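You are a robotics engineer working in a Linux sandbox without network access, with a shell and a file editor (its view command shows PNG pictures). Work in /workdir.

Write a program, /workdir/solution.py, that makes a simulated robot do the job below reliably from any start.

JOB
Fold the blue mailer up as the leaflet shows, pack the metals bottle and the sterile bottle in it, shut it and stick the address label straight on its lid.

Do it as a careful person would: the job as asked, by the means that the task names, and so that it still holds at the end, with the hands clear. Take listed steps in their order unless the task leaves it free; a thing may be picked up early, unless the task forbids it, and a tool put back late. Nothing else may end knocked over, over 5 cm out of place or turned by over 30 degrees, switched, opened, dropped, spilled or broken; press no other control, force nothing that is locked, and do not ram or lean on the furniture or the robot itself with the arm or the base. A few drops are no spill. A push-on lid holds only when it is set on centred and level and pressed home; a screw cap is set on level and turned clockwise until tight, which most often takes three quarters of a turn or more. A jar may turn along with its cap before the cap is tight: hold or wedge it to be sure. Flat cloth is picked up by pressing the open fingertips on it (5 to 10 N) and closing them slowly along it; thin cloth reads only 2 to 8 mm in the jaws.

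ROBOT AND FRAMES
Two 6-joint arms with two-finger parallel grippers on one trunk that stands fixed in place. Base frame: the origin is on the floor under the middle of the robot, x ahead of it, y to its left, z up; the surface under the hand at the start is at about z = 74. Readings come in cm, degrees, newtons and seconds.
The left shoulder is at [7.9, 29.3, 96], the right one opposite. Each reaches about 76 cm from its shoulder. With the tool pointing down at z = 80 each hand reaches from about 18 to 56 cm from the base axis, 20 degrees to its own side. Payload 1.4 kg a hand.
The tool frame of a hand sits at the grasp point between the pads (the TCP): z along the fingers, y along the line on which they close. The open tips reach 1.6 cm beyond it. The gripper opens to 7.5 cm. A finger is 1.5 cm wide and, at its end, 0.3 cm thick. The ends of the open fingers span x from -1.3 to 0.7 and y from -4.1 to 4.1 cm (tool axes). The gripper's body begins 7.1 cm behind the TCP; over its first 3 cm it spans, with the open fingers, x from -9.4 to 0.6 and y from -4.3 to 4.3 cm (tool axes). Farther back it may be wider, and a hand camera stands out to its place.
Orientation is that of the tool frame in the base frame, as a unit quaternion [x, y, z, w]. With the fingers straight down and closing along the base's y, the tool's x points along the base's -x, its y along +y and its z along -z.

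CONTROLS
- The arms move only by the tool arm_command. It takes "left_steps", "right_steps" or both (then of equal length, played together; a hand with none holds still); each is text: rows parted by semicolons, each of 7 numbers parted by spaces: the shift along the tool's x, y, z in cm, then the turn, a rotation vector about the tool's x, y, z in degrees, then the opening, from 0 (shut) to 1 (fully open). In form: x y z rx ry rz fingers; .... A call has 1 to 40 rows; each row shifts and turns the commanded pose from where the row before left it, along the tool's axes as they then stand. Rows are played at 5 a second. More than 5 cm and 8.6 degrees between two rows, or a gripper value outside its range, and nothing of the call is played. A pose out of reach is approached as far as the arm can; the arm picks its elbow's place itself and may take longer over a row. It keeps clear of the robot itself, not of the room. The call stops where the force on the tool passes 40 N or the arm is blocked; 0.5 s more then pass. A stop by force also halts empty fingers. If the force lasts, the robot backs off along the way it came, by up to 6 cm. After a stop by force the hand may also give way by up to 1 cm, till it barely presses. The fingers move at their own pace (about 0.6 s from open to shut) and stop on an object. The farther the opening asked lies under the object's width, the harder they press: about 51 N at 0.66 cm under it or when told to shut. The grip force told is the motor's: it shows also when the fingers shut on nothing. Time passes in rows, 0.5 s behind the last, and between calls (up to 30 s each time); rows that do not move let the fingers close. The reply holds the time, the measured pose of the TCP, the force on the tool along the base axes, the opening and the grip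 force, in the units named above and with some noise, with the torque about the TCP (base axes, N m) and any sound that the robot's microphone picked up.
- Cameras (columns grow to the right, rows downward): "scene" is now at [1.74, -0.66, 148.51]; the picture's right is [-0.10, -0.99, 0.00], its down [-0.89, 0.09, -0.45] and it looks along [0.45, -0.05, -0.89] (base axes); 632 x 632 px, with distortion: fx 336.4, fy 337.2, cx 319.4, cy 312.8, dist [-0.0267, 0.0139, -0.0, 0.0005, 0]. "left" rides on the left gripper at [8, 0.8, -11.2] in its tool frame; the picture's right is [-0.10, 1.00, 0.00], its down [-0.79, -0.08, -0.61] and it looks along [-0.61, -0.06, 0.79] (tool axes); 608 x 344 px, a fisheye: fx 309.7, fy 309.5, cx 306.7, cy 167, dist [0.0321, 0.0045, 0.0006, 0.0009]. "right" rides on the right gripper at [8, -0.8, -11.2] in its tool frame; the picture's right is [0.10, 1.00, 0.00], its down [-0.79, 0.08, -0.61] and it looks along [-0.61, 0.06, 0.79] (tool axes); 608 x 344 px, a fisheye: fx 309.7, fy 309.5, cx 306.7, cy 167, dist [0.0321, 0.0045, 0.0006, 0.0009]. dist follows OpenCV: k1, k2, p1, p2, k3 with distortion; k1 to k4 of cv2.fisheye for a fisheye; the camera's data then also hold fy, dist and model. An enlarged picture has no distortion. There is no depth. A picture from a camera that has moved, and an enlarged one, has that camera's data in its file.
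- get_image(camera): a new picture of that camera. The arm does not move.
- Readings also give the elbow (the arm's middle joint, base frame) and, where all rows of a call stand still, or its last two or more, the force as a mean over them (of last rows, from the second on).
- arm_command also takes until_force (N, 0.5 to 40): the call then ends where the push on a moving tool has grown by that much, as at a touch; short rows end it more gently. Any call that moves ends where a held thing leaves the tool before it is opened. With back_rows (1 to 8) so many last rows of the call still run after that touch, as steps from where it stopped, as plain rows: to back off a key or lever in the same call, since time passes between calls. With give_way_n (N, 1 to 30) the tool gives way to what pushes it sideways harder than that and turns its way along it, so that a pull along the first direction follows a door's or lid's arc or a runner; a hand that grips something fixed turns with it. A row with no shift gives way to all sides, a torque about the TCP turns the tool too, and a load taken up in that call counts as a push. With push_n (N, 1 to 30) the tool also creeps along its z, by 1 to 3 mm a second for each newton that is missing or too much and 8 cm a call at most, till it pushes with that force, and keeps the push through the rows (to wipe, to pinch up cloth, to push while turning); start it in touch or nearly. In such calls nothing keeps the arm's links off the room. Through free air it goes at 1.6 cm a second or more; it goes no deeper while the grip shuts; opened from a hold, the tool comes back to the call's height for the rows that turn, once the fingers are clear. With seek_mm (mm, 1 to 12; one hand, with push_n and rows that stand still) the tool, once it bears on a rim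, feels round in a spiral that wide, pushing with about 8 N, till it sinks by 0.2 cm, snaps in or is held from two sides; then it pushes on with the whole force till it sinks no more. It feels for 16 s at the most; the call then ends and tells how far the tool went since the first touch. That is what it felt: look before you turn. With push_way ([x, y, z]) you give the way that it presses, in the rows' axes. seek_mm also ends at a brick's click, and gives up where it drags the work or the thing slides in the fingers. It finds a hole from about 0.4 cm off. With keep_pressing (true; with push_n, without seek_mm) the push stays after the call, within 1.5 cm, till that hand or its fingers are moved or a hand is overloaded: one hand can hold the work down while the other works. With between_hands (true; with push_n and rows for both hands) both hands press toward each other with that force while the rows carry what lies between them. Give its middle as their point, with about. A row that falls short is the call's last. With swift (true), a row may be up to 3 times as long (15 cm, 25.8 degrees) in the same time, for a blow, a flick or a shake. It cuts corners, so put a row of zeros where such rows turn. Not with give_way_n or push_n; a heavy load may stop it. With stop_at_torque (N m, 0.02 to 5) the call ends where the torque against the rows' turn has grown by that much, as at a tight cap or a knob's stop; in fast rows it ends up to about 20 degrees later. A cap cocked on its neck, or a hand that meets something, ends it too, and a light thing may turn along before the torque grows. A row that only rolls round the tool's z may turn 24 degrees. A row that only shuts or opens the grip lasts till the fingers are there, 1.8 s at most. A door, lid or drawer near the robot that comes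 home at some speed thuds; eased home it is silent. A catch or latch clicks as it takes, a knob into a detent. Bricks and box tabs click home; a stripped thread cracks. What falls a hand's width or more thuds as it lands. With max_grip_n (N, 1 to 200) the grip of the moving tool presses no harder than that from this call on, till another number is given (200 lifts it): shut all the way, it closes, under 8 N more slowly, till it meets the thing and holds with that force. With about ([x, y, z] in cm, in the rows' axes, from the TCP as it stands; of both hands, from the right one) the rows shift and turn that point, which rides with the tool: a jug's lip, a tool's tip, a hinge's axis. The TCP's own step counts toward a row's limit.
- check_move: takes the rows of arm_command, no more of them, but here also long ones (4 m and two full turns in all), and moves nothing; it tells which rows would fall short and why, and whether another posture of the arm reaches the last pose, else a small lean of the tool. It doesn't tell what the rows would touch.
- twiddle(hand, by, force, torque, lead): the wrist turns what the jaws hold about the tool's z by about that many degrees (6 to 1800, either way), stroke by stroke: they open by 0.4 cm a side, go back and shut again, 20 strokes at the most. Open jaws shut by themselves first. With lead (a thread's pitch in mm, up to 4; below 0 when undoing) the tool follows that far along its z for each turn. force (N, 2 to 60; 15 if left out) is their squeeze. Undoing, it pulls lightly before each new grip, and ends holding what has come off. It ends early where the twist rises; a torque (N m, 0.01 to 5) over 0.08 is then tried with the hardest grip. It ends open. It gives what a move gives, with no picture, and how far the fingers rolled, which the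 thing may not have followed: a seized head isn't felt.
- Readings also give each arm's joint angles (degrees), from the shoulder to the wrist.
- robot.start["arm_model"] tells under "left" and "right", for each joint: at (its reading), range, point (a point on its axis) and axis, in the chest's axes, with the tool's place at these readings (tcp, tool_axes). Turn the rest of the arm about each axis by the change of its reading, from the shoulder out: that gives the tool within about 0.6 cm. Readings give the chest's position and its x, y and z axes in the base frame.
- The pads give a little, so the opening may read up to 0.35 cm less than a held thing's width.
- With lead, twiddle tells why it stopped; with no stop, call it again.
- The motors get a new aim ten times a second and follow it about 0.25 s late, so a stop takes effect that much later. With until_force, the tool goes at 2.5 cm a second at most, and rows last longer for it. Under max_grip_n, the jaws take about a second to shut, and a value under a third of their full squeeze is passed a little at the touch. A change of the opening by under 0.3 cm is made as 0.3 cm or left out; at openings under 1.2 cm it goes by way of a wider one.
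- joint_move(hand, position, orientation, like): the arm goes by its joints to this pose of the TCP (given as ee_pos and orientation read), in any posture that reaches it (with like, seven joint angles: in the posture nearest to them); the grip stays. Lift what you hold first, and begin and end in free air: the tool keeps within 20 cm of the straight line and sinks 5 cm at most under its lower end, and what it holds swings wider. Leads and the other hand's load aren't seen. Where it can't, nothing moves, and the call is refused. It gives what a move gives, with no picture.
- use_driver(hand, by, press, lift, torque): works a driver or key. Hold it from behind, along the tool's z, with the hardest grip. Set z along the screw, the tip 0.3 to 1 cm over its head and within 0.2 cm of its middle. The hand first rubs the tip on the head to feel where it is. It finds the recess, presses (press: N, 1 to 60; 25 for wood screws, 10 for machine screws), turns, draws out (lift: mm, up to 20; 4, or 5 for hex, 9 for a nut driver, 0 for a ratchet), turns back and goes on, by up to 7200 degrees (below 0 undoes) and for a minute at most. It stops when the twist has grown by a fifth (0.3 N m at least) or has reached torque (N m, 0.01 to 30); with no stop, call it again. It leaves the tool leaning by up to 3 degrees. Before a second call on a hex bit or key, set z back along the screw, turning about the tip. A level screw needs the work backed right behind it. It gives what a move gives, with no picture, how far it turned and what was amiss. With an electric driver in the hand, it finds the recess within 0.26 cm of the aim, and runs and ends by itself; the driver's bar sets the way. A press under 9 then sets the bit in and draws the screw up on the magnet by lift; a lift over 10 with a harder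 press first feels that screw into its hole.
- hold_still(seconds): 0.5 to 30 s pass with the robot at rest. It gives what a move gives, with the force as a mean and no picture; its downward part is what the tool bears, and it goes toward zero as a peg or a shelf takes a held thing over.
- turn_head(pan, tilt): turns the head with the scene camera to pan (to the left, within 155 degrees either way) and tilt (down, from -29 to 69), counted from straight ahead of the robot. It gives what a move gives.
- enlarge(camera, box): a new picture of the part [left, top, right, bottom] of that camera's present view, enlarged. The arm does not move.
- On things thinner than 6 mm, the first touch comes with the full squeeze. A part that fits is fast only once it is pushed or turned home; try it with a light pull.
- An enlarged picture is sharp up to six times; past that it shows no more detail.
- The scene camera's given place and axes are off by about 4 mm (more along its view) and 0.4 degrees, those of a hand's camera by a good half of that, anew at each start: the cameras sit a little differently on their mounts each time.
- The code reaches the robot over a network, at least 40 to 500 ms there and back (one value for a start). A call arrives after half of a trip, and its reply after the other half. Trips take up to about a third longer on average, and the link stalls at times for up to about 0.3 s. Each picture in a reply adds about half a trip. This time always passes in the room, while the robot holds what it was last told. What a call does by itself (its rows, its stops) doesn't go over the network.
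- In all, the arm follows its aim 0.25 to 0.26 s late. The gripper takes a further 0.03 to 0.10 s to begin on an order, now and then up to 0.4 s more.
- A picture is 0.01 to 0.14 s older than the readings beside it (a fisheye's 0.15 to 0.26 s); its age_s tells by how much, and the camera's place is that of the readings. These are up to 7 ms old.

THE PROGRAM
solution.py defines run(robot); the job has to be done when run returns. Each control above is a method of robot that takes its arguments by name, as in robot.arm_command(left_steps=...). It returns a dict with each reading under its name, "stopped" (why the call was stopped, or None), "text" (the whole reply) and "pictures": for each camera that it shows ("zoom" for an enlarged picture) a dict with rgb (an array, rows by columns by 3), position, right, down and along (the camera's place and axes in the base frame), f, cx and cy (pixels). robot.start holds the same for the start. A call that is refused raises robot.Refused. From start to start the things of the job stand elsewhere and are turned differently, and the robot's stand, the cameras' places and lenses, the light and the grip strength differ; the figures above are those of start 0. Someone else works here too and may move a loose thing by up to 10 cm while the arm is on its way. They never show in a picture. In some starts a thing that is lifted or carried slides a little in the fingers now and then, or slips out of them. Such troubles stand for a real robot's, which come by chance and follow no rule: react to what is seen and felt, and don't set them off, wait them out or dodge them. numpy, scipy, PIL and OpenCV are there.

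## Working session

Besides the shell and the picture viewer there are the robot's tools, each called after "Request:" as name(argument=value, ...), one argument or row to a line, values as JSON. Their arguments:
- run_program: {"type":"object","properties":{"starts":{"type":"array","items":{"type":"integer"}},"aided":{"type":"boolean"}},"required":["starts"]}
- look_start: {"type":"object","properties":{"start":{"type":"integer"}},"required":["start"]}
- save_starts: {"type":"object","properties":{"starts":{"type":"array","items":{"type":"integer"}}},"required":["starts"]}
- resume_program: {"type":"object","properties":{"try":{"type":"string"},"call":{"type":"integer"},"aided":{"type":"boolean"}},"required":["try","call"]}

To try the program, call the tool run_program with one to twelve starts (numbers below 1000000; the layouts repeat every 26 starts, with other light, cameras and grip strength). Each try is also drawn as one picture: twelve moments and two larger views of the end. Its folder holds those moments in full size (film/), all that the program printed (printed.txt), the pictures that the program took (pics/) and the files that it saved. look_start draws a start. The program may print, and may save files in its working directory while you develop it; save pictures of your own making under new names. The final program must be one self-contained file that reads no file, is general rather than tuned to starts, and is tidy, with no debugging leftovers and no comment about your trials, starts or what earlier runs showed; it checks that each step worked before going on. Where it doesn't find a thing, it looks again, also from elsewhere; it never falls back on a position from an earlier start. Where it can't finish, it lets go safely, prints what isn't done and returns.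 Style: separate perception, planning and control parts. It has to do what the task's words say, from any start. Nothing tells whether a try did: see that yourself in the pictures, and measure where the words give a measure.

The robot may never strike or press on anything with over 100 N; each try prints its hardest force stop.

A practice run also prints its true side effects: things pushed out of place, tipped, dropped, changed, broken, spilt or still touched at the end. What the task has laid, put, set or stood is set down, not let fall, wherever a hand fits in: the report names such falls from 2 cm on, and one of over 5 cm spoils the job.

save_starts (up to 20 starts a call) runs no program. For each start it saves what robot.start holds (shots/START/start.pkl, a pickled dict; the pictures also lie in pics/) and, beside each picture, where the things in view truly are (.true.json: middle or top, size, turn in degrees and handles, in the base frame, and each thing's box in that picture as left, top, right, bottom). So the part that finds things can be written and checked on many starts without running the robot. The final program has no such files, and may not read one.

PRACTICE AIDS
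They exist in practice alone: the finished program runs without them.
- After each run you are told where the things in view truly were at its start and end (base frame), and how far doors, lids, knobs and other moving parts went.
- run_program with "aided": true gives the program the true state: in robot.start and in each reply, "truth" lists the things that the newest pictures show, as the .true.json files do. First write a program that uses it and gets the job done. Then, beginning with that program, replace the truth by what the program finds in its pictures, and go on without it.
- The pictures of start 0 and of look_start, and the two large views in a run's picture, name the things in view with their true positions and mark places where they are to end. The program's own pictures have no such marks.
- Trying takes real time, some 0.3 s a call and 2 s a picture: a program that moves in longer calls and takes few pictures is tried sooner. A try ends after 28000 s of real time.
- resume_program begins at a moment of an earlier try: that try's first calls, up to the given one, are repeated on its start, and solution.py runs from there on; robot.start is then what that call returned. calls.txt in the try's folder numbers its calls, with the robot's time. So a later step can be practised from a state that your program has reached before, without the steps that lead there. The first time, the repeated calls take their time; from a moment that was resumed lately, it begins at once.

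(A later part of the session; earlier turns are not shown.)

```bash
cd /workdir && cat p/40_control.py p/45_scene.py dev.py devtools.py m.py lg.sh
```

```text
# ======================================================================================================
# Control
# ======================================================================================================

class Stopped(Trouble):
    """The robot stopped a move; the hands that moved no longer press."""


class Arm:
    """One arm: where it truly is, where it is aimed, and the commands that take it there.

    The joints are soft and stick, so each is commanded beyond its goal by its dead band, in the way that it
    moves, and further by the angle that makes the wanted push. The dead band grows with the joint's load.
    """

    BAND_PER_LOAD = np.array([.12, .12, .12, .5, .8, .8])
    TRIM_LIMIT = np.array([1.2, 1.5, 1.5, 5, 5, 3])

    def __init__(self, start, hand):
        self.hand, self.chain, self.errors = hand, Chain(start, hand), Errors()
        self.bands = {1: np.array([.45, .1, .12, .5, .65, .75]), -1: -np.array([.45, .48, .4, .7, .88, .82])}
        self.lessons = {1: np.ones(6), -1: np.ones(6)}
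        self.sense, self.travel, self.band, self.trim, self.torque = np.zeros((5, 6))
        self.read(start)
        self.command, self.goal, self.sent = self.q.copy(), self.q.copy(), self.reading
        self.aim = self.actual.but(gap=min(JAW, self.gap))

    def read(self, reply):
        def value(name):
            return reply[f'{self.hand}_{name}']

        self.reading = np.array(value('ee_pos')), Rotation.from_quat(value('orientation')).as_matrix()
        self.q = self.chain.solve(*self.reading, np.array(value('joint angles'))[Chain.USED])[0]
        self.gap, self.grip, self.force = value('opening'), value('finger_force'), np.array(value('wrist_force'))

    def slack(self, q, sense):
        return self.errors.slack(self.chain.load(q) - self.torque, sense)

    @property
    def actual(self):
        p, r = self.chain.pose(self.q + self.slack(self.q, self.sense))
        return Aim(p + TIP * r[:, 2] + self.errors.base, r, self.gap)

    def believe(self, errors):
        self.errors = errors
        self.aim = self.actual.but(gap=self.aim.gap)
        self.goal = self.q.copy()

    def commands(self, way):
        """The pose to command for each aim of a way."""
        poses, turned_at = [], self.goal if self.trim.any() else self.q
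        self.travel = np.zeros(6)
        for aim in way:
            _, axes, jac = self.chain.jacobian(self.goal)
            self.torque = jac.T @ np.r_[aim.push, aim.twist + np.cross(TIP * axes[:, 2], aim.push)] / 100
            slack = self.slack(self.goal, self.sense / 2)
            self.goal = self.chain.solve(aim.tcp - self.errors.base, aim.axes, self.goal + slack)[0] - slack
            step = self.goal - turned_at
            moves = np.abs(step) > 0.06
            sense = np.where(moves, np.sign(step), self.sense)
            self.travel = self.travel * (sense == self.sense) + np.abs(step) * moves
            self.sense, turned_at = sense, np.where(moves, self.goal, turned_at)
            self.band = (self.bands[1] * (sense > 0) + self.bands[-1] * (sense < 0)
                         + sense * self.BAND_PER_LOAD * np.abs(self.chain.load(self.goal) - self.torque))
            command = (self.goal + self.band - self.errors.backlash * sense / 2 + self.trim
                       + np.degrees(self.torque / Chain.STIFFNESS))
            self.command = np.clip(command, self.chain.limits[:, 0] + 0.3, self.chain.limits[:, 1] - 0.3)
            poses.append((*self.chain.pose(self.command), aim.gap))
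        self.aim = way[-1]
        return poses

    def learn_bands(self, q_before):
        """After a move through free air, the lag of each joint that moved is its dead band."""
        moved = (self.travel > 0.8) & (np.abs(self.q - q_before) > 0.5)
        for sense, band in self.bands.items():
            taught = moved & (self.sense == sense)
            self.lessons[sense] = np.minimum(self.lessons[sense] + taught, 8)
            band += np.clip(self.command - self.q - self.band, -0.6, 0.6) * taught / self.lessons[sense]

    def take_up_lag(self, gain=0.8):
        """Adds what the joints lag behind their goal to the commands that follow."""
        lag = self.goal - self.errors.backlash * self.sense / 2 - self.q
        self.trim = np.clip(self.trim + gain * lag, -self.TRIM_LIMIT, self.TRIM_LIMIT)

    def lost_track(self):
        return np.abs(self.command - self.q - self.band).max() > 3.0

    def way(self, aims, speed, turn, rows):
        """One aim a row from the present aim through the given ones, easing out at the end."""
        way, last = [self.aim], self.aim
        for aim in aims:
            aim = within_reach(self.chain, aim.with_gap(last.gap) if aim.gap is None else aim)
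            count = rows or int(np.ceil(max(np.linalg.norm(aim.tcp - last.tcp) / speed,
                                            np.linalg.norm(rotvec_of(last.axes.T @ aim.axes)) / turn,
                                            np.linalg.norm(aim.push - last.push) / 4, 1) - 1e-6))
            way += [last.toward(aim, (i + 1) / count) for i in range(count)]
            last = aim
        before = Aim(way[-2].tip, way[-2].axes, last.gap, last.push, last.twist)
        size = max(np.linalg.norm(last.tcp - before.tcp) / 0.35, np.linalg.norm(rotvec_of(before.axes.T @ last.axes)))
        parts = (.5, .8, .93) if size > 3 else (.6, .88) if size > 1.5 else ()
        return way[1:-1] + [before.toward(last, part) for part in parts] + [last]


class Body:
    """The robot's two arms and cameras."""

    FULL_GRIP = 200

    def __init__(self, robot):
        self.robot = robot
        self.arms = {hand: Arm(robot.start, hand) for hand in HANDS}
        self.reply = robot.start
        self.head_error = np.zeros(6)
        self.head_picture = None

    def call(self, control, **arguments):
        self.reply = getattr(self.robot, control)(**arguments)
        if 'left_ee_pos' in self.reply:
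            for arm in self.arms.values():
                arm.read(self.reply)
        return self.reply

    def turn_head(self, pan, tilt):
        self.call('turn_head', pan=pan, tilt=tilt)
        return self.overview()

    def overview(self):
        self.head_picture = self.call('get_image', camera='scene')['pictures']['scene']
        return View(self.head_picture, self.head_error)

    def zoom(self, centre, half):
        """An enlarged picture of the head camera that shows so many cm to each side of a point."""
        whole = View(self.head_picture, self.head_error)
        size = np.array(whole.rgb.shape[1::-1])
        side = min(size.min(), int(2 * half * whole.focal[0] / ((centre - whole.pose[0]) @ whole.pose[1][:, 2])))
        corner = np.clip(whole.project(centre) - side / 2, 0, size - side).astype(int)
        reply = self.call('enlarge', camera='scene', box=[*corner.tolist(), *(corner + side).tolist()])
        return View(reply['pictures']['zoom'], self.head_error)

    def hand_view(self, hand):
        """A picture of a hand's camera, placed where the arm's errors say that it truly is."""
        self.call('hold_still', seconds=0.5)
        view, arm = View(self.call('get_image', camera=hand)['pictures'][hand]), self.arms[hand]
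        view.pose = Sighting(view, arm).camera(arm.errors)
        return view

    def heard(self, sound):
        """How often the sound was heard during the last call."""
        return sum(line.count(sound) for line in self.reply['text'].splitlines() if line.startswith('heard'))

    def move(self, aims, speed=2.0, turn=5.0, rows=None, grip=FULL_GRIP, free=False, trimmed=False, holding=False):
        """Takes each hand through its aims; speed and turn are per row."""
        before = {hand: self.arms[hand].q.copy() for hand in aims}
        for hand in aims:
            self.arms[hand].trim *= trimmed
        poses = {hand: self.arms[hand].commands(self.arms[hand].way(way if isinstance(way, list) else [way],
                                                                    speed, turn, rows))
                 for hand, way in aims.items()}
        self._play(poses, grip, holding)
        if free:
            for hand in aims:
                arm = self.arms[hand]
                if arm.lost_track():
                    self.reset(hand)
                else:
                    arm.learn_bands(before[hand])

    def follow(self, hand, aims, lead=2, **options):
        """Takes a hand along aims against a load, never aiming far ahead of where it has got to.

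        Gives the number of the aim that was reached.
        """
        arm, reached, aimed = self.arms[hand], 0, -1
        tips = np.array([aim.tip for aim in aims])
        for _ in range(len(aims) // lead + 6):
            aimed, first = min(max(aimed, reached + lead), len(aims) - 1), max(aimed, reached - 1) + 1
            self.move({hand: aims[min(first, aimed):aimed + 1]}, trimmed=True, **options)
            reached = int(np.linalg.norm(tips - arm.actual.tip, axis=1).argmin())
            if reached == len(aims) - 1:
                break
            if reached > aimed + 2:
                arm.trim *= 0
            else:
                arm.take_up_lag()
        return reached

    def reset(self, hand):
        """Commands the arm's present pose outright, so that the robot's aim is known again."""
        arm = self.arms[hand]
        pose = arm.reading
        try:
            self.call('joint_move', hand=hand, position=pose[0].tolist(),
                      orientation=Rotation.from_matrix(pose[1]).as_quat().tolist())
        except self.robot.Refused:
            pose = arm.chain.pose(arm.q + arm.band)
        arm.sent, arm.command = pose, arm.chain.solve(*pose, arm.q)[0]
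        arm.believe(arm.errors)

    def _in_step(self, poses):
        """The hands' poses as lists of equal length, with steps that are too long divided."""
        rows, last = {hand: [] for hand in poses}, {hand: self.arms[hand].sent for hand in poses}
        for i in range(max(map(len, poses.values()))):
            goal = {hand: way[min(i, len(way) - 1)] for hand, way in poses.items()}
            turn = {hand: rotvec_of(last[hand][1].T @ goal[hand][1]) for hand in poses}
            count = 1 + int(max(max(np.linalg.norm(goal[hand][0] - last[hand][0]) / 4.8,
                                    np.linalg.norm(turn[hand]) / 8.3) for hand in poses))
            for hand in poses:
                (p, r), (end, _, gap) = last[hand][:2], goal[hand]
                rows[hand] += [(p + (end - p) * k / count, r @ turn_of(turn[hand] * k / count), gap)
                               for k in range(1, count + 1)]
            last = goal
        return rows

    def _play(self, poses, grip, holding):
        """Plays the poses. The robot also stops where mere card slips out of the jaws; from there the move goes on."""
        while any(poses.values()):
            rows, steps = self._in_step(poses), {}
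            for hand, way in rows.items():
                arm, text = self.arms[hand], []
                for p, r, gap in way[:40]:
                    at, axes = arm.sent
                    numbers = [*axes.T @ (p - at), *rotvec_of(axes.T @ r), np.clip(gap / JAW, 0, 1)]
                    text.append(' '.join(f'{number:.4f}' for number in numbers))
                    arm.sent = p, r
                steps[hand + '_steps'] = ';'.join(text)
            stopped, played = self.call('arm_command', max_grip_n=grip, **steps)['stopped'], 40
            if stopped and (holding or 'left the tool' not in stopped):
                self._take_stop(rows)
                raise Stopped(stopped)
            if stopped:
                played = min(int(stopped.split()[3]), len(way) - 1)
                rows |= {hand: [(*arm.sent, arm.aim.gap)] * len(way) for hand, arm in self.arms.items() if hand not in rows}
                for arm in self.arms.values():
                    arm.sent = arm.reading
            poses = {hand: way[played:] for hand, way in rows.items()}

    def _take_stop(self, moved):
        """After a stop both arms are aimed where they are; a hand that held the work down presses again."""
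        pushes = {hand: arm.aim.push for hand, arm in self.arms.items() if hand not in moved}
        for arm in self.arms.values():
            arm.sent, arm.command = arm.reading, arm.q.copy()
            arm.believe(arm.errors)
        for hand, push in pushes.items():
            if push.any():
                self.move({hand: self.arms[hand].aim.but(push=push)})


class Scene:
    """What the cameras have told of the mailer and of the things round it."""

    def __init__(self, body):
        self.body, self.mailer, self.bench = body, Mailer(42, 0, FACING), Bench()
        self.other_blue = np.zeros((0, 3))

    def finder(self, view):
        return MailerFinder(view, self.other_blue)

    def close_up(self):
        cloud = self.mailer.cloud()
        return self.body.zoom((cloud.min(0) + cloud.max(0)) / 2, 27)

    def look(self, ranges=None, guesses=({},)):
        """Brings the mailer up to date; ranges gives the angles that creases may have, and guesses their likely ones."""
        finder, guesses = self.finder(self.close_up()), [self.mailer.folded(angles) for angles in guesses]
        if 5 < self.mailer.angles['base'] + self.mailer.angles['back'] < 35:
            guesses = [guess.resting_on(name) for guess in guesses for name in ('base', 'back')]
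        self.mailer, overlap = max((finder.fit(guess, ranges or {}) for guess in guesses), key=lambda fit: fit[1])
        return overlap

    def check_unmoved(self):
        if self.finder(self.close_up()).stray(self.mailer) > 0.1:
            raise Trouble('the mailer is no longer where it was')

    def find(self, view, name):
        """Looks for a thing in a wide view, and then closely at each place where it may be; tells whether it was found."""
        if name == 'mailer':
            self.mailer = self.finder(view).search(self.mailer, 35, 180)
            return self.look() > 0.85
        if name == 'label':
            fits = (fit_label(self.body.zoom(guess.world((0, 0, FEEDER_TOP)), 12), guess, FEEDER_TOP)
                    for guess in spot_labels(view, self.bench.edge))
        else:
            fits = (fit_bottle(self.body.zoom(guess.origin, 12), name, guess) for guess in spot_bottles(view, name))
        found = next(filter(None, itertools.islice(fits, 3)), None)
        if found and name == 'label':
            self.bench.feeder = found
        elif found:
            self.bench.bottles[name] = found
        return bool(found)

    def survey_bench(self, view):
        self.bench.edge = table_edge(view)
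        self.bench.leaflet, self.other_blue = find_leaflet(view)

    def calibrate_head(self):
        view = self.close_up()
        self.body.head_error = fit_head(view, self.mailer)
        view.pose = view.corrected(self.body.head_error)
        self.mailer = self.finder(view).refine(self.mailer, {})


# ---- dev harness ----
import re,pickle,json,time,traceback
np.set_printoptions(precision=1,suppress=True,linewidth=190)
NAMES={'front wall':'front','back wall':'back','lid':'lid','tuck flap':'tuck'}
for _h in HANDS: NAMES|={_h+' front ear':_h+' front ear',_h+' back ear':_h+' back ear',_h+' outer wall':_h+' outer',_h+' wall top':_h+' top',_h+' inner wall':_h+' inner',_h+' lid wing':_h+' wing'}
ab=lambda k:''.join(w[0] for w in k.split()).upper() if ' ' in k else k
LOG=[]
def log(*a):
    LOG.append(' '.join(map(str,a)))
    with open('log.txt','a') as f: f.write(LOG[-1]+'\n')
    if LOUD: print(LOG[-1])
LOUD=False; DETAIL=(); LIMIT=9999
class Limit(BaseException): pass
class DevBody(Body):
    chk=False; joints=False; snap=(); split=0; n0=0
    def __init__(s,robot,n=0):
        Body.__init__(s,robot); s.truth={}; s.n=n; s.note(robot.start)
    def note(s,r):
        for t in r.get('truth',[]): t['n']=s.n; s.truth[t['name'].replace('blue mailer ','')]=t
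        T=s.truth
        if T.get('blue mailer',{}).get('n')!=s.n and all(T.get(k,{}).get('n')==s.n and T[k]['now']>80 for k in ('left wall top','right wall top')):
            l,r=(np.array(T[k]['centre']) for k in ('left wall top','right wall top')); T['blue mailer']=dict(centre=((l+r)/2).round(1).tolist(),yaw=round(np.degrees(np.arctan2(*(r-l)[1::-1]))),tilt=0,n=s.n)
    def call(s,c,**a):
        if s.n>=s.n0+LIMIT: raise Limit
        if c=='arm_command' and s.split and any(f.name in DETAIL for f in traceback.extract_stack()):
            R={k:v.split(';') for k,v in a.items() if k.endswith('steps')}; n=len(next(iter(R.values())))
            if n>s.split+2:
                r=s.call(c,**(a|{k:';'.join(v[:s.split]) for k,v in R.items()}))
                if r['stopped']: return r
                r=s.call(c,**(a|{k:';'.join(v[s.split:]) for k,v in R.items()}))
                if r['stopped']: w=r['stopped'].split(); w[3]=str(int(w[3])+s.split); r['stopped']=' '.join(w)
                return r
        if c=='arm_command' and s.chk:
            t=s.robot.check_move(**{k:v for k,v in a.items() if k.endswith('steps')})['text']; s.n+=1
            if 'fall short' in t: log('  SHORT',s.n,re.sub(r'row [\d, ]+ \(','(',t)[:150])
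        s.n+=1; r=Body.call(s,c,**a); s.note(r)
        if r.get('stopped'): log('  STOP',s.n,r['stopped'][:110])
        h=[l for l in r.get('text','').split('\n') if l.startswith('heard')]
        if h: log('  SOUND',s.n,h[0][:100])
        if c=='arm_command' and any(f.name in DETAIL for f in traceback.extract_stack()):
            s.job.note()
            for k in s.snap:
                cv2.imwrite('snap%04d_%s.png'%(s.n,k),s.robot.get_image(camera=k)['pictures'][k]['rgb'][:,:,::-1])
            s.n+=len(s.snap)
            if s.joints:
                for h,m in s.arms.items():
                    if h+'_steps' in a: log('       aim',s.job.mailer.local(m.aim.tip).round(1),'push',m.aim.push@s.job.mailer.axes,'q',m.q.round(),'lag',m.goal-m.q,'trim',m.trim,'off %.1f %.0f'%(np.linalg.norm(m.sent[0]-m.reading[0]),np.linalg.norm(rotvec_of(m.sent[1].T@m.reading[1]))),a[h+'_steps'].count(';')+1)
        return r
    def reset(s,h):
        a=s.arms[h]; log('  RESET',s.n,h,(a.command-a.q-a.band).round(1)); Body.reset(s,h)
    def true(s):
        m=s.truth.get('blue mailer')
        return m and Mailer(*m['centre'][:2],m['yaw'],{NAMES[k]:t['now'] for k,t in s.truth.items() if k in NAMES})
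_look=Scene.look
def dev_look(s,ranges=None,guesses=({},)):
    g=s.mailer; ov=_look(s,ranges,guesses); b=s.body; T=b.true(); m=s.mailer; T=T and (T.resting_on('back') if m.angles['base']>3 else T); ranges=ranges or {}
    stale={NAMES[k] for k,t in b.truth.items() if k in NAMES and t['n']!=b.n}
    pickle.dump(dict(pic={k:v for k,v in b.reply['pictures']['zoom'].items()},he=b.head_error,ob=s.other_blue,guess=(*g.origin[:2],g.yaw,g.angles),ranges=ranges,guesses=guesses,true=T and (*T.origin[:2],T.yaw,T.angles),stale=stale),open('look%04d.pkl'%b.n,'wb'))
    if T: log(' look#%d (%.1f %.1f %.0f)d%s%+.0f ov%.2f'%(b.n,*m.origin[:2],wrap(m.yaw),(m.origin-T.origin)[:2].round(1),wrap(m.yaw-T.yaw),ov),' '.join('%s=%.0f%s%s'%(ab(k),T.angles[k],'?'*(k in stale),'(%.0f)'%m.angles[k] if abs(m.angles[k]-T.angles[k])>4 else '') for k in PANELS if abs(m.angles[k]-T.angles[k])>8 and k not in stale or (k in ranges and max(abs(T.angles[k]),abs(m.angles[k]))>1.5)))
    else: log(' look#%d (%.1f %.1f %.0f) ov%.2f'%(b.n,*m.origin[:2],wrap(m.yaw),ov),' '.join('%s=%.0f'%(ab(k),m.angles[k]) for k in ranges))
    b.job.save(); return ov
Scene.look=dev_look
_stray=MailerFinder.stray
def dev_stray(s,m):
    r=_stray(s,m)
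    if r>.03: log('  stray %.2f'%r)
    return r
MailerFinder.stray=dev_stray
_find=Scene.find
def dev_find(s,view,name):
    ok=_find(s,view,name)
    if name!='mailer':
        f=s.bench.feeder if name=='label' else s.bench.bottles.get(name); t=s.body.truth.get('address label' if name=='label' else name)
        log(' find#%d'%s.body.n,name[:7],f.pose.round() if ok else 'NOT FOUND',*(('d',f.origin[:2]-t['centre'][:2],round(wrap(f.yaw-t['yaw']))) if ok and t else ()))
        s.body.job.save()
    return ok
Scene.find=dev_find
def _traced(cls,name,show):
    f=getattr(cls,name)
    def g(s,*a,**k):
        n=s.body.n
        try: r=f(s,*a,**k)
        except Trouble as e: log('  !%s#%d-%d: %s'%(name,n,s.body.n,str(e)[:80])); raise
        if show: log(' %s#%d-%d'%(name,n,s.body.n),show(s,r,*a))
        return r
    setattr(cls,name,g)
for _n,_f in dict(calibrate=lambda s,r,h:'%s %.2f %s %s'%(h,r,s.arms[h].errors.offset,s.arms[h].errors.base),slide=lambda s,r,st,p,f:'%d/%d -> %s'%(len(next(iter(st.values()))),len(p),s.scene.mailer.pose.round()),
    prise=lambda s,r,p,t:'%s %d'%(p.hand,t),push_round=lambda s,r,f,h,e=0:'%s %s %.1f'%(h,f.panel,e),lock_side=lambda s,r,w:'%s clicks %d'%(w.hand,r),
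    carry=lambda s,r,n,p:'%s %s %s -> %s'%(n[:7],p.hand,p.grip,p.goal.pose.round()),shut=lambda s,r,p:p.hand,pin=None,set_upright=None,raise_side=None,pinch_wing=None,hold_lid=None,take_label=lambda s,r,g:(g.heading,g.pitch),lay_label=None,touch_off=None).items(): _traced(Hands,_n,_f)
for _n in ('set_aside','make_room'): _traced(Job,_n,None)
_route=Surroundings.route
def dev_route(s,a,b,wanted=2.5):
    r,lack=_route(s,a,b,wanted); c=s.clearance(b)
    if lack>.3 or c<.3: log('  LACK',s.hand,round(lack,1),b.tip.round(),round(s.clearance(a),1),round(c,1))
    return r,lack
Surroundings.route=dev_route
class DevJob(Job):
    on=()
    def __init__(s,b): Job.__init__(s,b); b.job=s
    def save(s):
        b=s.body; m=s.mailer; B=s.bench
        json.dump(dict(E={h:a.errors.values.tolist() for h,a in b.arms.items()},bands={h:[a.bands[1].tolist(),a.bands[-1].tolist()] for h,a in b.arms.items()},he=b.head_error.tolist(),m=[*m.origin[:2],m.yaw,m.angles],
            edge=B.edge,ob=s.scene.other_blue.round(1).tolist(),leaflet=B.leaflet.tolist(),feeder=B.feeder and B.feeder.pose.tolist(),bottles={k:v.pose.tolist() for k,v in B.bottles.items()},gap={h:a.aim.gap for h,a in b.arms.items()},n=b.n),open('state%04d.json'%b.n,'w'),default=float)
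    def load(s,S):
        b=s.body; B=s.bench; b.head_error=np.array(S['he']); s.scene.mailer=Mailer(*S['m'])
        B.edge=S['edge']; B.leaflet=np.reshape(S['leaflet'],(-1,3)); B.feeder=S['feeder'] and Frame(*S['feeder']); B.bottles={k:Frame(*v) for k,v in S['bottles'].items()}
        for h,a in b.arms.items(): a.believe(Errors(S['E'][h])); a.bands={1:np.array(S['bands'][h][0]),-1:np.array(S['bands'][h][1])}; Body.reset(b,h)
        v=b.turn_head(0,62); s.scene.other_blue=np.reshape(S['ob'],(-1,3)) if 'ob' in S else find_leaflet(View(b.head_picture))[1]
    def note(s,t=''):
        m=s.mailer; b=s.body; T=b.true(); st=[f.name for f in traceback.extract_stack() if f.name in DETAIL]
        log('   %d'%b.n,t,*['%s%s%.1f F%s'%(h[0].upper(),m.local(a.actual.tip).round(1),a.gap,(a.force@m.axes).round(0)) for h,a in b.arms.items() if a.actual.tip[2]<90],
            *(['|',m.local(T.origin)[:2].round(1),round(wrap(T.yaw-m.yaw)),*['%s=%.0f%s'%(ab(NAMES[k]),t['now'],'?'*(t['n']!=b.n)) for k,t in sorted(b.truth.items()) if k in NAMES and abs(t['now'])>1.5 and any(o in NAMES[k] for o in s.on)]] if T else []))
    def play(s,first=0,last=99):
        for i,(name,step) in enumerate(s.steps().items()):
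            if first<=i<=last:
                t0=time.process_time(); n=s.body.n; log('==',i,name)
                try: step()
                except Trouble as e: print('GAVE UP',i,name,'#%d'%s.body.n,e); log('GAVE UP',e); s.hands.withdraw(); break
                except Exception: print(traceback.format_exc()[-900:]); break
                s.save(); log('   done #%d t%.0f cpu%.0f'%(s.body.n,s.body.reply.get('time',0),time.process_time()-t0))
        else: print('THROUGH #%d'%s.body.n)
def begin(robot,S=None):
    j=DevJob(DevBody(robot,S['n'] if S else 0))
    if S: j.load(S)
    return j
def near(chain,hand,aim,m,other=None,deep=2.5):
    res=[]; balls=arm_balls(chain,aim,hand); gap=aim.gap or 0
    sets=[(k,m.placed(k,P),0) for k,P in SCATTER.items()]
    if other: ob=arm_balls(other[0],other[1],OTHER[hand]); sets+=[('other',gripper_points(other[1].with_gap(other[1].gap or 0)),0),('otherarm',ob[:,:3],ob[:,3])]
    for k,P,r in sets:
        x,y,z=((P-aim.tip)@aim.axes).T; d=-z; y=abs(y); t=np.maximum(.22+.177*d,.75+.387*(d-3))
        f=np.max([x-.6,(-.6-.93*d-x)*.73,-9.4-x,gap/2-y,(y-gap/2-t)*.95,deep-d,d-8.7],0)-r; f=np.where(d>deep,f,9)
        b=np.max([x-.6,-9.4-x,y-4.5,8.7-d,d-12],0)-r; D=cdist(balls[:,:3],P)-r-balls[:,3:]
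        res+=[(f.min(),'finger/'+k),(b.min(),'body/'+k),(D.min(),('cam' if D.min(1).argmin() in(3,4,5) else 'arm')+'/'+k)]
    G=gripper_points(aim.with_gap(gap))[6:]; res+=[(G[:,2].min()-TABLE,'table'),((balls[:,2]-balls[:,3]).min()-TABLE,'arm/table')]
    r=min(res); return '%.1f %s j%.0f'%(r[0],r[1].replace('left ','L').replace('right ','R'),room(chain,aim))
def check(b,**ways):
    args={}
    for h,way in ways.items():
        p,R=b.arms[h].sent; rows=[]
        for aim in way:
            c=aim.tcp-b.arms[h].errors.base; a=b.arms[h]; q=a.chain.closed_form(c,aim.axes)[0]; c,A=a.chain.pose(q-a.slack(q,0))
            rows.append(' '.join('%.3f'%x for x in [*(R.T@(c-p)),*rotvec_of(R.T@A),(aim.gap or 0)/7.5])); p,R=c,A
        args[h+'_steps']=';'.join(rows)
    t=b.robot.check_move(**args)['text']
    return re.sub(r'\s+',' ',t)[:130] if 'fall short' in t else 'ok'
def gap2(b,L,R):
    A=arm_balls(b.arms['left'].chain,L,'left'); B=arm_balls(b.arms['right'].chain,R,'right'); A=np.vstack([A,np.c_[gripper_points(L),np.zeros(30)]]); B=np.vstack([B,np.c_[gripper_points(R),np.zeros(30)]])
    D=cdist(A[:,:3],B[:,:3])-A[:,3:]-B[:,3]; return '%.1f%s g%.1f'%(D[:19,:19].min(),tuple(map(int,np.unravel_index(D[:19,:19].argmin(),(19,19)))),D.min())
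#!/usr/bin/env python3
# m.py 'run:call:first:last[:python]' ...   one solution.py for several resume points, told apart by the robot's time
import sys,glob,json,re,subprocess
out='SPECS=[]\n'
for i,spec in enumerate(sys.argv[1:]):
    run,call,first,last,*code=spec.split(':',4); call=int(call)
    d=sorted(glob.glob(f'runs/{run}')+glob.glob(f'runs/{run}_*'))[0]
    S=json.load(open(f'{d}/state{call:04d}.json'))
    t=[float(l.split()[1]) for l in open(d+'/calls.txt') if l.split()[0]==str(call)][0]
    out+=f'def spec{i}(j,b):\n    global LOUD,DETAIL,LIMIT\n    {(code or ["pass"])[0]}\n    j.play({first},{last})\nSPECS.append(({t},{S!r},spec{i}))\n'
out+='''def run(robot):
    t,S,f=min(SPECS,key=lambda s:abs(s[0]-robot.start['time']))
    j=begin(robot,S); j.body.n0=j.body.n
    try: f(j,j.body)
    except Limit: print('LIMIT #%d'%j.body.n)
'''
open('exp/_r.py','w').write(out); subprocess.run(['./b.sh','exp/_r.py'])
#!/bin/bash
# lg.sh run... : logs, squeezed
for r in "$@"; do for d in runs/$r*; do echo "--- $d"; sed 's/  */ /g; s/\[ /[/g; s/\. / /g; s/\.\]/]/g; s/-0\b\([^.]\)/0\1/g' $d/log.txt | cut -c1-${W:-170}; done; done
```

```bash
cd /workdir && sed -n 300,450p p/30_planning.py
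```

```text
    left, right = (np.array([steps(hand, tips) for tips in places.transpose(1, 0, 2)]) for hand in HANDS)
    abreast = np.cumprod(places[:, :, None, 1] - places[:, None, :, 1] > 12, axis=0).sum(0)
    span = cdist(PRESS_SPOTS, PRESS_SPOTS)
    counts = np.minimum(np.minimum(left[:, None], right), abreast) * (span > 17)
    pair = np.unravel_index((counts - abs(span - 24) / 20).argmax(), counts.shape)
    if counts[pair] < 2:
        raise Trouble('the hands cannot get at the blank to turn it')
    return {hand: [Aim(tip, axes[hand], 0) for tip in places[:counts[pair], spot]] for hand, spot in zip(HANDS, pair)}


PIN_APPROACH = [(0, -3, 10), (0, -0.5, 4), (0, 0, 1)]
OPEN_APPROACH = [(4, -1, 11), (0, 0, 1)]


def base_pin(mailer, hand, out=4.6, gap=5.5, lean=0.0):
    """Fingertips standing on the base, clear of raised walls; on the lid if that is shut."""
    axes = across(hand, lean)
    height = LID_TOP if mailer.angles['lid'] > 75 else CARD
    return mailer.aim((SIDE[hand] * out, -0.5, height + standoff(axes, Z)), axes, gap)


def sliding_stroke(path):
    """Aims with which fingertips, pressed on the base, take the mailer along a path."""
    angles = path[0].angles
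    narrow = angles['lid'] < 75 and any(angles[f'{hand} wing'] > 30 or 30 < angles[f'{hand} outer'] < 80 for hand in HANDS)
    if narrow or abs(path[-1].yaw - path[0].yaw) < 1:
        hand = 'left' if path[0].origin[1] + path[-1].origin[1] > 0 else 'right'
        return {hand: [base_pin(pose.moved(*pose.origin[:2], path[0].yaw), hand, 0, 2) for pose in path]}
    return {hand: [base_pin(pose, hand, 6.0, 0, 13) for pose in path] for hand in HANDS}


def flat_pin(u, v, gap, lean, heading=0.0):
    """Gives the function that stands two fingertips on a flat panel; u is counted toward the hand's own side."""
    def pin(mailer, hand):
        axes = rot(Z, -SIDE[hand] * heading) @ attitude(hand, lean, 0, 90)
        return mailer.aim((SIDE[hand] * u, v, CARD + standoff(axes, Z)), axes, gap)
    return pin


# ---- Folding ----

def rest_after(angle):
    """The angle to which a crease springs back after it was bent so far."""
    return max(0.0, 0.55 * angle - 3.7)


SHUT_FINGERS = np.array([(x, side * (0.22 + 0.177 * depth), -depth) for depth in np.arange(0, 3.01, 0.05)
                         for x in (0.6, -0.6 - 0.93 * depth) for side in (-1, 1)])


def behind_panel(state, name, spot, axes):
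    """Where shut fingertips are, level with a flat spot of a panel, when the fingers touch it from outside."""
    _, _, away, outline = PANELS[name]
    turn = state.frame(name)[0]
    points = SHUT_FINGERS @ axes.T @ turn
    under = points[:, :2] @ away <= max(0.1, *(np.array(outline) - spot) @ away)
    return state.on(name, *spot, -CARD / 2 - points[under, 2].max())


def crease_stiffness(name):
    """N cm for each degree; it goes with the crease's length."""
    _, crease, away, outline = PANELS[name]
    points = np.array(outline)
    on_crease = points[np.abs((points - crease) @ away) < 0.05]
    return 0.013 * np.ptp(on_crease @ (away[1], away[0]))


@dataclasses.dataclass
class Fold:
    """How shut fingers push a panel round its crease while the other hand, at its pin, holds the mailer down.

    Each key holds the panel's angle, the flat place (u, v) that is touched, and the tool's attitude. Before and after
    are shifts from the first and the last aim. Each u is counted toward the pushing hand's own side.
    """

    panel: str
    keys: list
    before: list
    after: list
    pin: object = base_pin
    force: float = 24
    lead: int = 3
    speed: float = 1.2

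    def name(self, hand):
        return self.panel if self.panel in PANELS else f'{hand} {self.panel}'

    def in_reach(self, chain, mailer, hand):
        """This fold, with the least change of each key's attitude that keeps the arm from its limits."""
        changes = sorted(itertools.product((0, -8, 8, -16), range(-15, 31, 5), (0, -15, 15)),
                         key=lambda change: np.linalg.norm(np.multiply(change, (1, 1, 0.6))))
        name, keys = self.name(hand), []
        for angle, u, v, *lean in self.keys:
            place = mailer.folded({name: angle}).on(name, SIDE[hand] * u, v, -0.6)
            change = max(changes, key=lambda c: min(8, room(chain, mailer.aim(place, attitude(hand, *np.add(lean, c))))))
            keys.append((angle, u, v, *np.add(lean, change)))
        return dataclasses.replace(self, keys=keys)

    def aims(self, mailer, hand):
        """Aims that lead to the panel, push it round, let it come back gently, and lead away."""
        name, keys = self.name(hand), np.array(self.keys, float)
        _, crease, away, _ = PANELS[name]
        now, last = mailer.angles[name], keys[-1, 0]

        def aim(angle, strain, binding=0.0):
            u, v, *lean = [np.interp(angle, keys[:, 0], column) for column in keys[:, 1:].T]
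            state, axes, spot = mailer.folded({name: angle}), attitude(hand, *lean), np.array([SIDE[hand] * u, v])
            place = behind_panel(state, name, spot, axes)
            place[2] = max(place[2], standoff(axes, Z) + 0.35)
            torque = crease_stiffness(name) * max(0, strain) + binding * (name in ('front', 'back'))
            return mailer.aim(place, axes, 0, torque / ((spot - crease) @ away) * state.normal(name))

        rest = max(rest_after(last), now)
        forth = [aim(a, min(a - now, a - rest_after(a)), np.interp(a, (126, 148), (0, 18)))
                 for a in np.r_[np.arange(min(keys[0, 0], now - 3), last - 2, 6), last]]
        back = [aim(a, 0.7 * (a - rest)) for a in np.arange(last - 6, min(rest - 8, last - 7), -6)]
        return shifted(mailer, hand, forth[0], self.before), forth, back, shifted(mailer, hand, back[-1], self.after)

    def needs(self, mailer, hand):
        before, forth, _, after = self.aims(mailer.resting_on('base'), hand)
        return {hand: [before[-1], *forth[::5], forth[-1], after[-1]],
                OTHER[hand]: [self.pin(mailer, OTHER[hand]).but(push=-self.force * Z)]}


BACK_UP = Fold('back', [(8, 11.3, 16, 55, 15, 0), (30, 10, 15.5, 55, 10, 0), (50, 8, 14.5, 55, 0, 0), (80, 7, 12, 58, -10, 0),
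                        (108, 6.5, 10.5, 55, -10, 0)],
               [(4, 0, 8), (4, 0, 0)], [(2, 1, -0.5), (10, 1, 0)], flat_pin(1, -2.3, 4.5, 38, 20), 20, 2, 1)
FRONT_OVER = Fold('front', [(8, 5.5, -10.1, 20, 25, 90), (45, 5.5, -9.6, 25, 25, 90), (72, 5.5, -9.2, 30, 24, 88),
                            (96, 5.5, -8.5, 32, 18, 85), (130, 5.5, -8.5, 35, 5, 80), (164, 5.5, -8.9, 35, 0, 75)],
                  [(0, -1.8, 9), (0, -1.8, 1), (0, -1.8, 0)], [(0, -1.5, 0), (3, -1.5, 8)], flat_pin(3, 2.2, 4, 35), 20, 2, 0.8)
BACK_OVER = Fold('back', [(44, 7.5, 14.5, 55, 0, 0), (80, 6.5, 13, 58, -10, 0), (110, 6.5, 11.5, 55, -10, 0),
                          (134, 6.5, 9.6, 50, -10, 0), (154, 6.5, 9.2, 45, -10, 0)],
                 [(8, 0, 8), (8, 0, 0)], [(2, 1, 0), (11, 1, 3)], flat_pin(16.2, 0, 7.5, 38), 30, 2, 1)
BACK_EAR = Fold('back ear', [(-38, 13.4, 7.2, 50, 10, 0), (0, 13, 7.2, 50, 5, 0), (35, 13, 7.2, 50, 5, -15),
                             (70, 13, 7.2, 50, 20, -30), (105, 13, 7.2, 50, 40, -45), (146, 13, 7.2, 42, 50, -60)],
                [(7, 0, 10), (4, 0, 2)], [(3, 0, 2), (8, 0, 9)])
FRONT_EAR = Fold('front ear', [(-50, 13, -7.4, 20, 25, 50), (0, 13, -7.4, 25, 30, 45), (35, 13, -7.4, 32, 32, 45),
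                               (70, 13, -7.4, 40, 30, 35), (105, 13, -7.4, 45, 22, 40), (146, 13, -7.4, 50, 10, 55)],
                 [(0, -3, 10), (-0.5, -2.2, 0.5)], [(3, 0, 2), (8, 0, 9)])
TUCK = Fold('tuck', [(-30, 3.5, 23.7, 55, -10, 0), (40, 3.5, 23.7, 55, -10, 0), (80, 3.5, 23.5, 52, -5, 0), (110, 3.5, 23.2, 48, 5, 0)],
            [(4, 2, 5), (0, 0, 0)], [(4, 1, 5)], lead=4)


def uprighting(mailer, hand, name):
    """Aims on which shut fingers lead to the front or the back wall, push it upright against its ears, and lead away."""
    side = SIDE[hand]
    spot, axes, approach = {'front': ((side * 4.5, -9.0), attitude(hand, 25, 15, 90), [(0, -1, 8), (0, -1, 0)]),
                            'back': ((side * 6.5, 9.2), attitude(hand, 55, -10, 0), [(9, 1, 7), (9, 1, 0), (0, 1, 0)])}[name]
    states = [(mailer.folded({name: angle}), force) for angle, force in ((68, 0), (78, 4), (91, 7), (91, 7), (89, 0), (72, 0))]
    aims = [mailer.aim(behind_panel(state, name, np.array(spot), axes), axes, 0, force * state.normal(name)) for state, force in states]
    return shifted(mailer, hand, aims[0], approach), aims + shifted(mailer, hand, aims[-1], approach[::-1])
```

```bash
cd /workdir && sed -n 1,400p p/10_geometry.py
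```

```text
"""Folds a roll-end mailer, packs two bottles in it, shuts it and labels it.

The file has five parts: geometry and models, perception, planning, control, and the job itself.
Lengths are in cm, angles in degrees and forces in N. Places on the mailer are (u, v, w): u runs along the
base to its right end, v from the front wall to the lid, and w upward.
"""
import contextlib
import dataclasses
import functools
import itertools

import cv2
import numpy as np
from scipy.ndimage import map_coordinates
from scipy.optimize import least_squares
from scipy.spatial.distance import cdist
from scipy.spatial.transform import Rotation

# ======================================================================================================
# Geometry and models
# ======================================================================================================

X, Y, Z = np.eye(3)
TABLE = 74.0
HANDS = ('left', 'right')
SIDE = {'left': -1, 'right': 1}
OTHER = {'left': 'right', 'right': 'left'}
TIP = 1.6
JAW = 7.5


class Trouble(Exception):
    """A step did not work."""


def unit(v):
    v = np.asarray(v, float)
    return v / np.linalg.norm(v)


def sin(degrees):
    return np.sin(np.radians(degrees))


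def cos(degrees):
    return np.cos(np.radians(degrees))


def wrap(degrees, period=360.0):
    return (degrees + period / 2) % period - period / 2


def rot(axis, degrees):
    x, y, z = unit(axis)
    k = np.array([[0, -z, y], [z, 0, -x], [-y, x, 0]])
    return np.eye(3) + sin(degrees) * k + (1 - cos(degrees)) * k @ k


def turn_of(rotvec):
    return Rotation.from_rotvec(np.radians(rotvec)).as_matrix()


def rotvec_of(matrix):
    return np.degrees(Rotation.from_matrix(matrix).as_rotvec())


def angle_about(axis, a, b):
    """The signed angle that turns a to b, seen along the axis."""
    return np.degrees(np.arctan2(axis @ np.cross(a, b), a @ b - (a @ axis) * (b @ axis)))


def attitude(hand, inward=0.0, forward=0.0, roll=0.0):
    """Tool axes in (u, v, w), mirrored for the two hands.

    With all angles zero the fingers point down, the jaws close along u and the camera faces the robot. Roll
    turns the camera to the hand's outer side; then the fingers swing toward the middle and toward the lid.
    """
    side = SIDE[hand]
    down = np.column_stack([-Y, -X, -Z])
    return rot(X, forward) @ rot(Y, side * inward) @ rot(Z, side * roll) @ down


def _mirrored(half):
    return half + [(-u, v) for u, v in half[::-1]]


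def _panel_table():
    """Name -> (parent, a point of the crease, the flat direction away from the crease, outline).

    The base and the back wall have no parent: the blank rests on the crease between them, and may tip about it.
    """
    notch = [(-1.1, -10.3), (-.75, -9.5), (0, -9.2), (.75, -9.5), (1.1, -10.3)]
    tuck = [(8.35, 20.64), (8.35, 22.9), (8.15, 23.8), (7.7, 24.5), (7.0, 24.95), (6.1, 25.1)]
    table = {
        'base': (None, (0, 5.3), (0, -1), _mirrored([(9.58, -5.3), (9.58, 5.3)])),
        'front': ('base', (0, -5.3), (0, -1), notch + _mirrored([(9.4, -10.3), (9.4, -5.3)])),
        'back': (None, (0, 5.3), (0, 1), _mirrored([(9.4, 5.3), (9.4, 10.3)])),
        'lid': ('back', (0, 10.3), (0, 1), _mirrored([(8.78, 10.3), (8.78, 20.64)])),
        'tuck': ('lid', (0, 20.64), (0, 1), _mirrored(tuck)),
    }
    ear = [(9.35, 5.45), (13.9, 5.45), (14.3, 5.9), (14.3, 8.6), (11.8, 10.05), (9.35, 10.15)]
    wing = [(8.76, 10.4), (10, 10.85), (11.5, 12.4), (12.95, 14.9), (12.95, 18.7), (8.76, 20.2)]
    for hand, s in SIDE.items():
        parts = {
            'front ear': ('front', 9.35, [(u, -v) for u, v in ear]),
            'back ear': ('back', 9.35, ear),
            'outer': ('base', 9.58, [(9.58, -5.4), (14.58, -5.4), (14.58, 5.4), (9.58, 5.4)]),
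            'top': (hand + ' outer', 14.58, [(14.58, -5.1), (15.06, -5.1), (15.06, 5.1), (14.58, 5.1)]),
            'inner': (hand + ' top', 15.06, [(15.06, -5.1), (19.97, -4.8), (19.97, 4.8), (15.06, 5.1)]),
            'wing': ('lid', 8.76, wing),
        }
        for name, (parent, crease, outline) in parts.items():
            table[hand + ' ' + name] = (parent, (s * crease, 0), (s, 0), [(s * u, v) for u, v in outline])
    return table


def _scatter(outline, step=1.0):
    """Points all over a flat outline."""
    corners = np.array(outline, np.float32)
    inside = [point for point in itertools.product(*map(np.arange, corners.min(0) + step / 2, corners.max(0), (step, step)))
              if cv2.pointPolygonTest(corners, tuple(map(float, point)), False) > 0]
    rim = [np.linspace(a, b, int(np.linalg.norm(b - a) / step) + 2) for a, b in zip(corners, np.roll(corners, -1, 0))]
    return np.vstack(rim + inside)


def _flat_picture():
    picture = np.full((800, 900), -1, np.int16)
    for number, panel in enumerate(PANELS.values()):
        cv2.fillPoly(picture, [np.round((np.array(panel[3]) + (22, 12)) * 20).astype(np.int32)], number)
    return picture


def panel_at(flat_points):
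    """The number of the panel at each point (u, v) of the flat blank; -1 where there is no card."""
    column, row = np.clip(np.round((flat_points + (22, 12)) * 20), 0, (899, 799)).astype(int).T
    return FLAT_PICTURE[row, column]


def lineage(name):
    """A panel and those on which it hangs."""
    return [] if name is None else [name] + lineage(PANELS[name][0])


PANELS = _panel_table()
FLAT_PICTURE = _flat_picture()
SCATTER = {name: _scatter(panel[3]) for name, panel in PANELS.items()}
CARD = 0.16
BOTTLE = 3.4
FEEDER_TOP = 7.5
LID_TOP = 5.1
LABEL_PLACE = 2.0
FACING = -90.0


def grid(*ranges):
    return np.array(list(itertools.product(*ranges)), float)


class Frame:
    """The place and heading of a thing on the table; places in it are (u, v, w), with w counted from the table."""

    def __init__(self, x, y, yaw):
        self.origin = np.array([x, y, TABLE])
        self.yaw = yaw
        self.axes = rot(Z, yaw)

    @property
    def pose(self):
        return np.array([*self.origin[:2], self.yaw])

    def way(self, *direction):
        return self.axes @ np.array(direction, float)

    def world(self, place):
        return self.origin + np.asarray(place, float) @ self.axes.T

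    def local(self, point):
        return (np.asarray(point, float) - self.origin) @ self.axes

    def aim(self, place, axes, gap=None, push=(0, 0, 0)):
        return Aim(self.world(place), self.axes @ axes, gap, self.way(*push))

    def balls(self, places, radius):
        """Balls (x, y, z, radius) round places of the frame."""
        return np.c_[self.world(places), np.full(len(places), radius)]


class Mailer(Frame):
    """The place and heading of the mailer's base, and the angle of each crease (0 is flat)."""

    def __init__(self, x, y, yaw, angles=None):
        super().__init__(x, y, yaw)
        self.angles = dict.fromkeys(PANELS, 0.0) | (angles or {})
        self._frames = {}

    def folded(self, angles):
        return Mailer(*self.pose, self.angles | angles)

    def moved(self, x, y, yaw):
        return Mailer(x, y, yaw, self.angles)

    def resting_on(self, name):
        """The mailer tipped so that its base, or else its back wall, lies on the table."""
        bend = self.angles['base'] + self.angles['back']
        return self.folded({'base': bend, 'back': bend} | {name: 0.0})

    def frame(self, name):
        """Rotation and shift that take flat (u, v, 0) points of a panel's middle plane to folded (u, v, w)."""
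        if name not in self._frames:
            parent, crease, away, _ = PANELS[name]
            turn, shift = self.frame(parent) if parent else (np.eye(3), Z * CARD / 2)
            fold = rot((away[1], -away[0], 0), self.angles[name])
            pivot = np.array([*crease, 0.0])
            self._frames[name] = turn @ fold, shift + turn @ (pivot - fold @ pivot)
        return self._frames[name]

    def on(self, name, u, v, inside=0.0):
        """Where the flat point (u, v) of a panel is, as (u, v, w); inside shifts it along the inner normal."""
        turn, shift = self.frame(name)
        return turn @ np.array([u, v, inside]) + shift

    def normal(self, name):
        return self.frame(name)[0][:, 2]

    def placed(self, name, flat_points):
        """Where flat points of a panel are in the base frame."""
        turn, shift = self.frame(name)
        return self.world(np.asarray(flat_points) @ turn[:, :2].T + shift)

    def outline(self, name):
        return self.placed(name, PANELS[name][3])

    def first_hit(self, eye, points):
        """At which part of its length each ray from the eye to a point first meets card."""
        eye, rays = self.local(eye), (points - eye) @ self.axes
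        first = np.full(len(points), np.inf)
        for number, name in enumerate(PANELS):
            turn, shift = self.frame(name)
            start, ways = (eye - shift) @ turn, rays @ turn
            parts = -start[2] / (ways[:, 2] + 1e-12)
            hit = (panel_at(start[:2] + parts[:, None] * ways[:, :2]) == number) & (parts > 0)
            first = np.where(hit, np.minimum(first, parts), first)
        return first

    def cloud(self):
        return np.vstack([self.placed(name, points) for name, points in SCATTER.items()])


class Chain:
    """Kinematics of one arm, from the arm model that the robot gives."""

    USED = [0, 1, 3, 4, 5, 6]
    STIFFNESS = np.array([80, 80, 80, 10, 10, 10.0])
    MOST_LEAD = 11.5

    def __init__(self, start, hand):
        model = start['arm_model'][hand]
        chest, origin = np.array(start['chest axes']).T, np.array(start['chest position'])
        self.q0 = np.array(model['at'])[self.USED]
        self.limits = np.array(model['range'])[self.USED]
        self.points = np.array(model['point'])[self.USED] @ chest.T + origin
        self.axes = np.array([unit(chest @ axis) for axis in np.array(model['axis'])[self.USED]])
        self.p0 = chest @ np.array(model['tcp']) + origin
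        self.r0 = Rotation.from_matrix(chest @ np.array(model['tool_axes']).T).as_matrix()
        self.skew = np.array([np.cross(np.eye(3), axis) for axis in self.axes])
        self.skew2 = self.skew @ self.skew
        wrist = self.points[5] + self.axes[5] * ((self.points[4] - self.points[5]) @ self.axes[5])
        self.wrist = self.r0.T @ (wrist - self.p0)

    def links(self, q):
        """The TCP, the tool's axes, and a point and the axis of each joint."""
        a = np.radians(q - self.q0)[:, None, None]
        turns = np.eye(3) + np.sin(a) * self.skew + (1 - np.cos(a)) * self.skew2
        r, t, points, axes = np.eye(3), np.zeros(3), np.empty((6, 3)), np.empty((6, 3))
        for i in range(6):
            points[i], axes[i] = r @ self.points[i] + t, r @ self.axes[i]
            r = r @ turns[i]
            t = points[i] - r @ self.points[i]
        return r @ self.p0 + t, r @ self.r0, points, axes

    def pose(self, q):
        return self.links(q)[:2]

    def jacobian(self, q):
        p, r, points, axes = self.links(q)
        return p, r, np.vstack([np.cross(axes, p - points).T, axes.T])

    def closed_form(self, p, r):
        """Elbow-up joint angles for a pose, and how many degrees they keep from the nearest limit."""
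        pts, ax = self.points, self.axes
        wrist0 = self.p0 + self.r0 @ self.wrist
        wrist = p + r @ self.wrist
        d = np.zeros(6)
        d[0] = angle_about(ax[0], wrist0 - pts[0], wrist - pts[0])
        back = rot(ax[0], -d[0])
        wrist, r = pts[0] + back @ (wrist - pts[0]), back @ r
        link0, link = wrist0 - pts[3], unit(r[:, 2] - ax[1] * (r[:, 2] @ ax[1]))
        pitch = angle_about(ax[1], link0, link)
        reach = wrist - link * np.linalg.norm(link0) - pts[1]
        upper, fore = pts[2] - pts[1], pts[3] - pts[2]
        a, b = np.linalg.norm(upper), np.linalg.norm(fore)
        bend = (reach @ reach - a * a - b * b) / (2 * a * b)
        bend0 = angle_about(ax[1], upper, fore)
        elbow = np.copysign(np.degrees(np.arccos(np.clip(bend, -1, 1))), bend0) - bend0
        d[1] = angle_about(ax[1], upper + rot(ax[1], elbow) @ fore, reach)
        d[2] = elbow * np.sign(ax[2] @ ax[1])
        d[3] = wrap(pitch - d[1] - elbow) * np.sign(ax[3] @ ax[1])
        r = rot(ax[1], -pitch) @ r
        d[4] = angle_about(ax[4], self.r0[:, 2], r[:, 2])
        d[5] = angle_about(ax[5], self.r0[:, 0], rot(ax[4], -d[4]) @ r[:, 0])
        middle = self.limits.mean(1)
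        q = middle + wrap(self.q0 + d - middle)
        spare = np.minimum(q - self.limits[:, 0], self.limits[:, 1] - q).min()
        return q, min(spare, (0.95 - bend) * 100)

    def most_press(self, aim):
        """The hardest press at an aim; for more the command would lead so far that the arm counts as blocked."""
        _, axes, jac = self.jacobian(self.closed_form(aim.tcp, aim.axes)[0])
        torque = jac.T @ np.r_[Z, np.cross(TIP * axes[:, 2], Z)] / 100
        return self.MOST_LEAD / np.linalg.norm(jac[:3] @ (torque / self.STIFFNESS))

    def load(self, q):
        """Roughly the torque (N m) that the arm's weight puts on each joint."""
        p, r, points, axes = self.links(q)
        masses = [(1, 1.4, points[1:3].mean(0)), (2, 1.0, points[2:4].mean(0)), (3, .45, points[4]),
                  (4, .4, points[5]), (5, .7, p + r @ np.array([-4, 0, -9.0]))]
        torque = np.zeros(6)
        for joint, mass, centre in masses:
            arms = (centre - points[:joint + 1]) / 100
            torque[:joint + 1] += 9.81 * mass * (arms[:, 0] * axes[:joint + 1, 1] - arms[:, 1] * axes[:joint + 1, 0])
        return torque

    def solve(self, p, r, q):
        """Joint angles near q for a pose, and the distance that is left."""
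        weight = np.array([1, 1, 1, 15, 15, 15.0])
        for _ in range(30):
            at, axes, jac = self.jacobian(q)
            error = np.r_[p - at, np.radians(rotvec_of(r @ axes.T))] * weight
            if np.abs(error).max() < 2e-3:
                break
            jac = jac * weight[:, None]
            step = np.degrees(np.linalg.solve(jac.T @ jac + 0.05 * np.eye(6), jac.T @ error))
            q = np.clip(q + step * min(1, 25 / np.abs(step).max()), *self.limits.T)
        return q, np.linalg.norm(error)


class Errors:
    """How an arm's true joint angles and camera mount differ from what is read.

    The 27 values are, for each joint, an offset, a give under load and half the backlash; then a shift and a
    turn of the camera on its mount; and last a shift of the whole arm.
    """

    USUAL = np.r_[np.zeros(6), 0, .13, .2, .5, .8, 0, -.15, -.08, -.03, -.05, -.03, -.08, np.zeros(9)]
    USUAL_LOAD = np.array([0, 11, 5.4, .5, 0, 0])
    SPREAD = np.r_[.7, .8, 1.2, 3, 2, 2.5, 1e-3, .015, .025, .15, .15, 1e-3, [.03] * 6, [.2] * 3, [.25] * 3, 1.5, 1.5, .8]

    def __init__(self, values=USUAL):
        self.values = np.array(values, float)
        self.offset, self.give, self.backlash, mount = self.values[:24].reshape(4, 6)
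        self.shift, self.turn, self.base = mount[:3], turn_of(mount[3:]), self.values[24:]

    def slack(self, load, sense):
        return self.offset + self.give * (load - self.USUAL_LOAD) + self.backlash * sense


class Aim:
    """A place for the point midway between the fingertips, with the tool's axes and the jaws' gap.

    The tool is to exert the force push and, about that point, the torque twist (N cm).
    """

    def __init__(self, tip, axes, gap=None, push=(0, 0, 0), twist=(0, 0, 0)):
        self.tip, self.axes, self.gap = np.asarray(tip, float), axes, gap
        self.push, self.twist = np.asarray(push, float), np.asarray(twist, float)

    @property
    def tcp(self):
        return self.tip - TIP * self.axes[:, 2]

    def but(self, shift=(0, 0, 0), gap=None, push=(0, 0, 0)):
        """This aim, shifted, and with no force unless one is given."""
        return Aim(self.tip + shift, self.axes, self.gap if gap is None else gap, push)

    def with_gap(self, gap):
        return Aim(self.tip, self.axes, gap, self.push, self.twist)

    def toward(self, other, part):
        def mix(name):
            return getattr(self, name) * (1 - part) + getattr(other, name) * part

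        axes = self.axes @ turn_of(part * rotvec_of(self.axes.T @ other.axes))
        return Aim(mix('tip'), axes, mix('gap'), mix('push'), mix('twist'))
```

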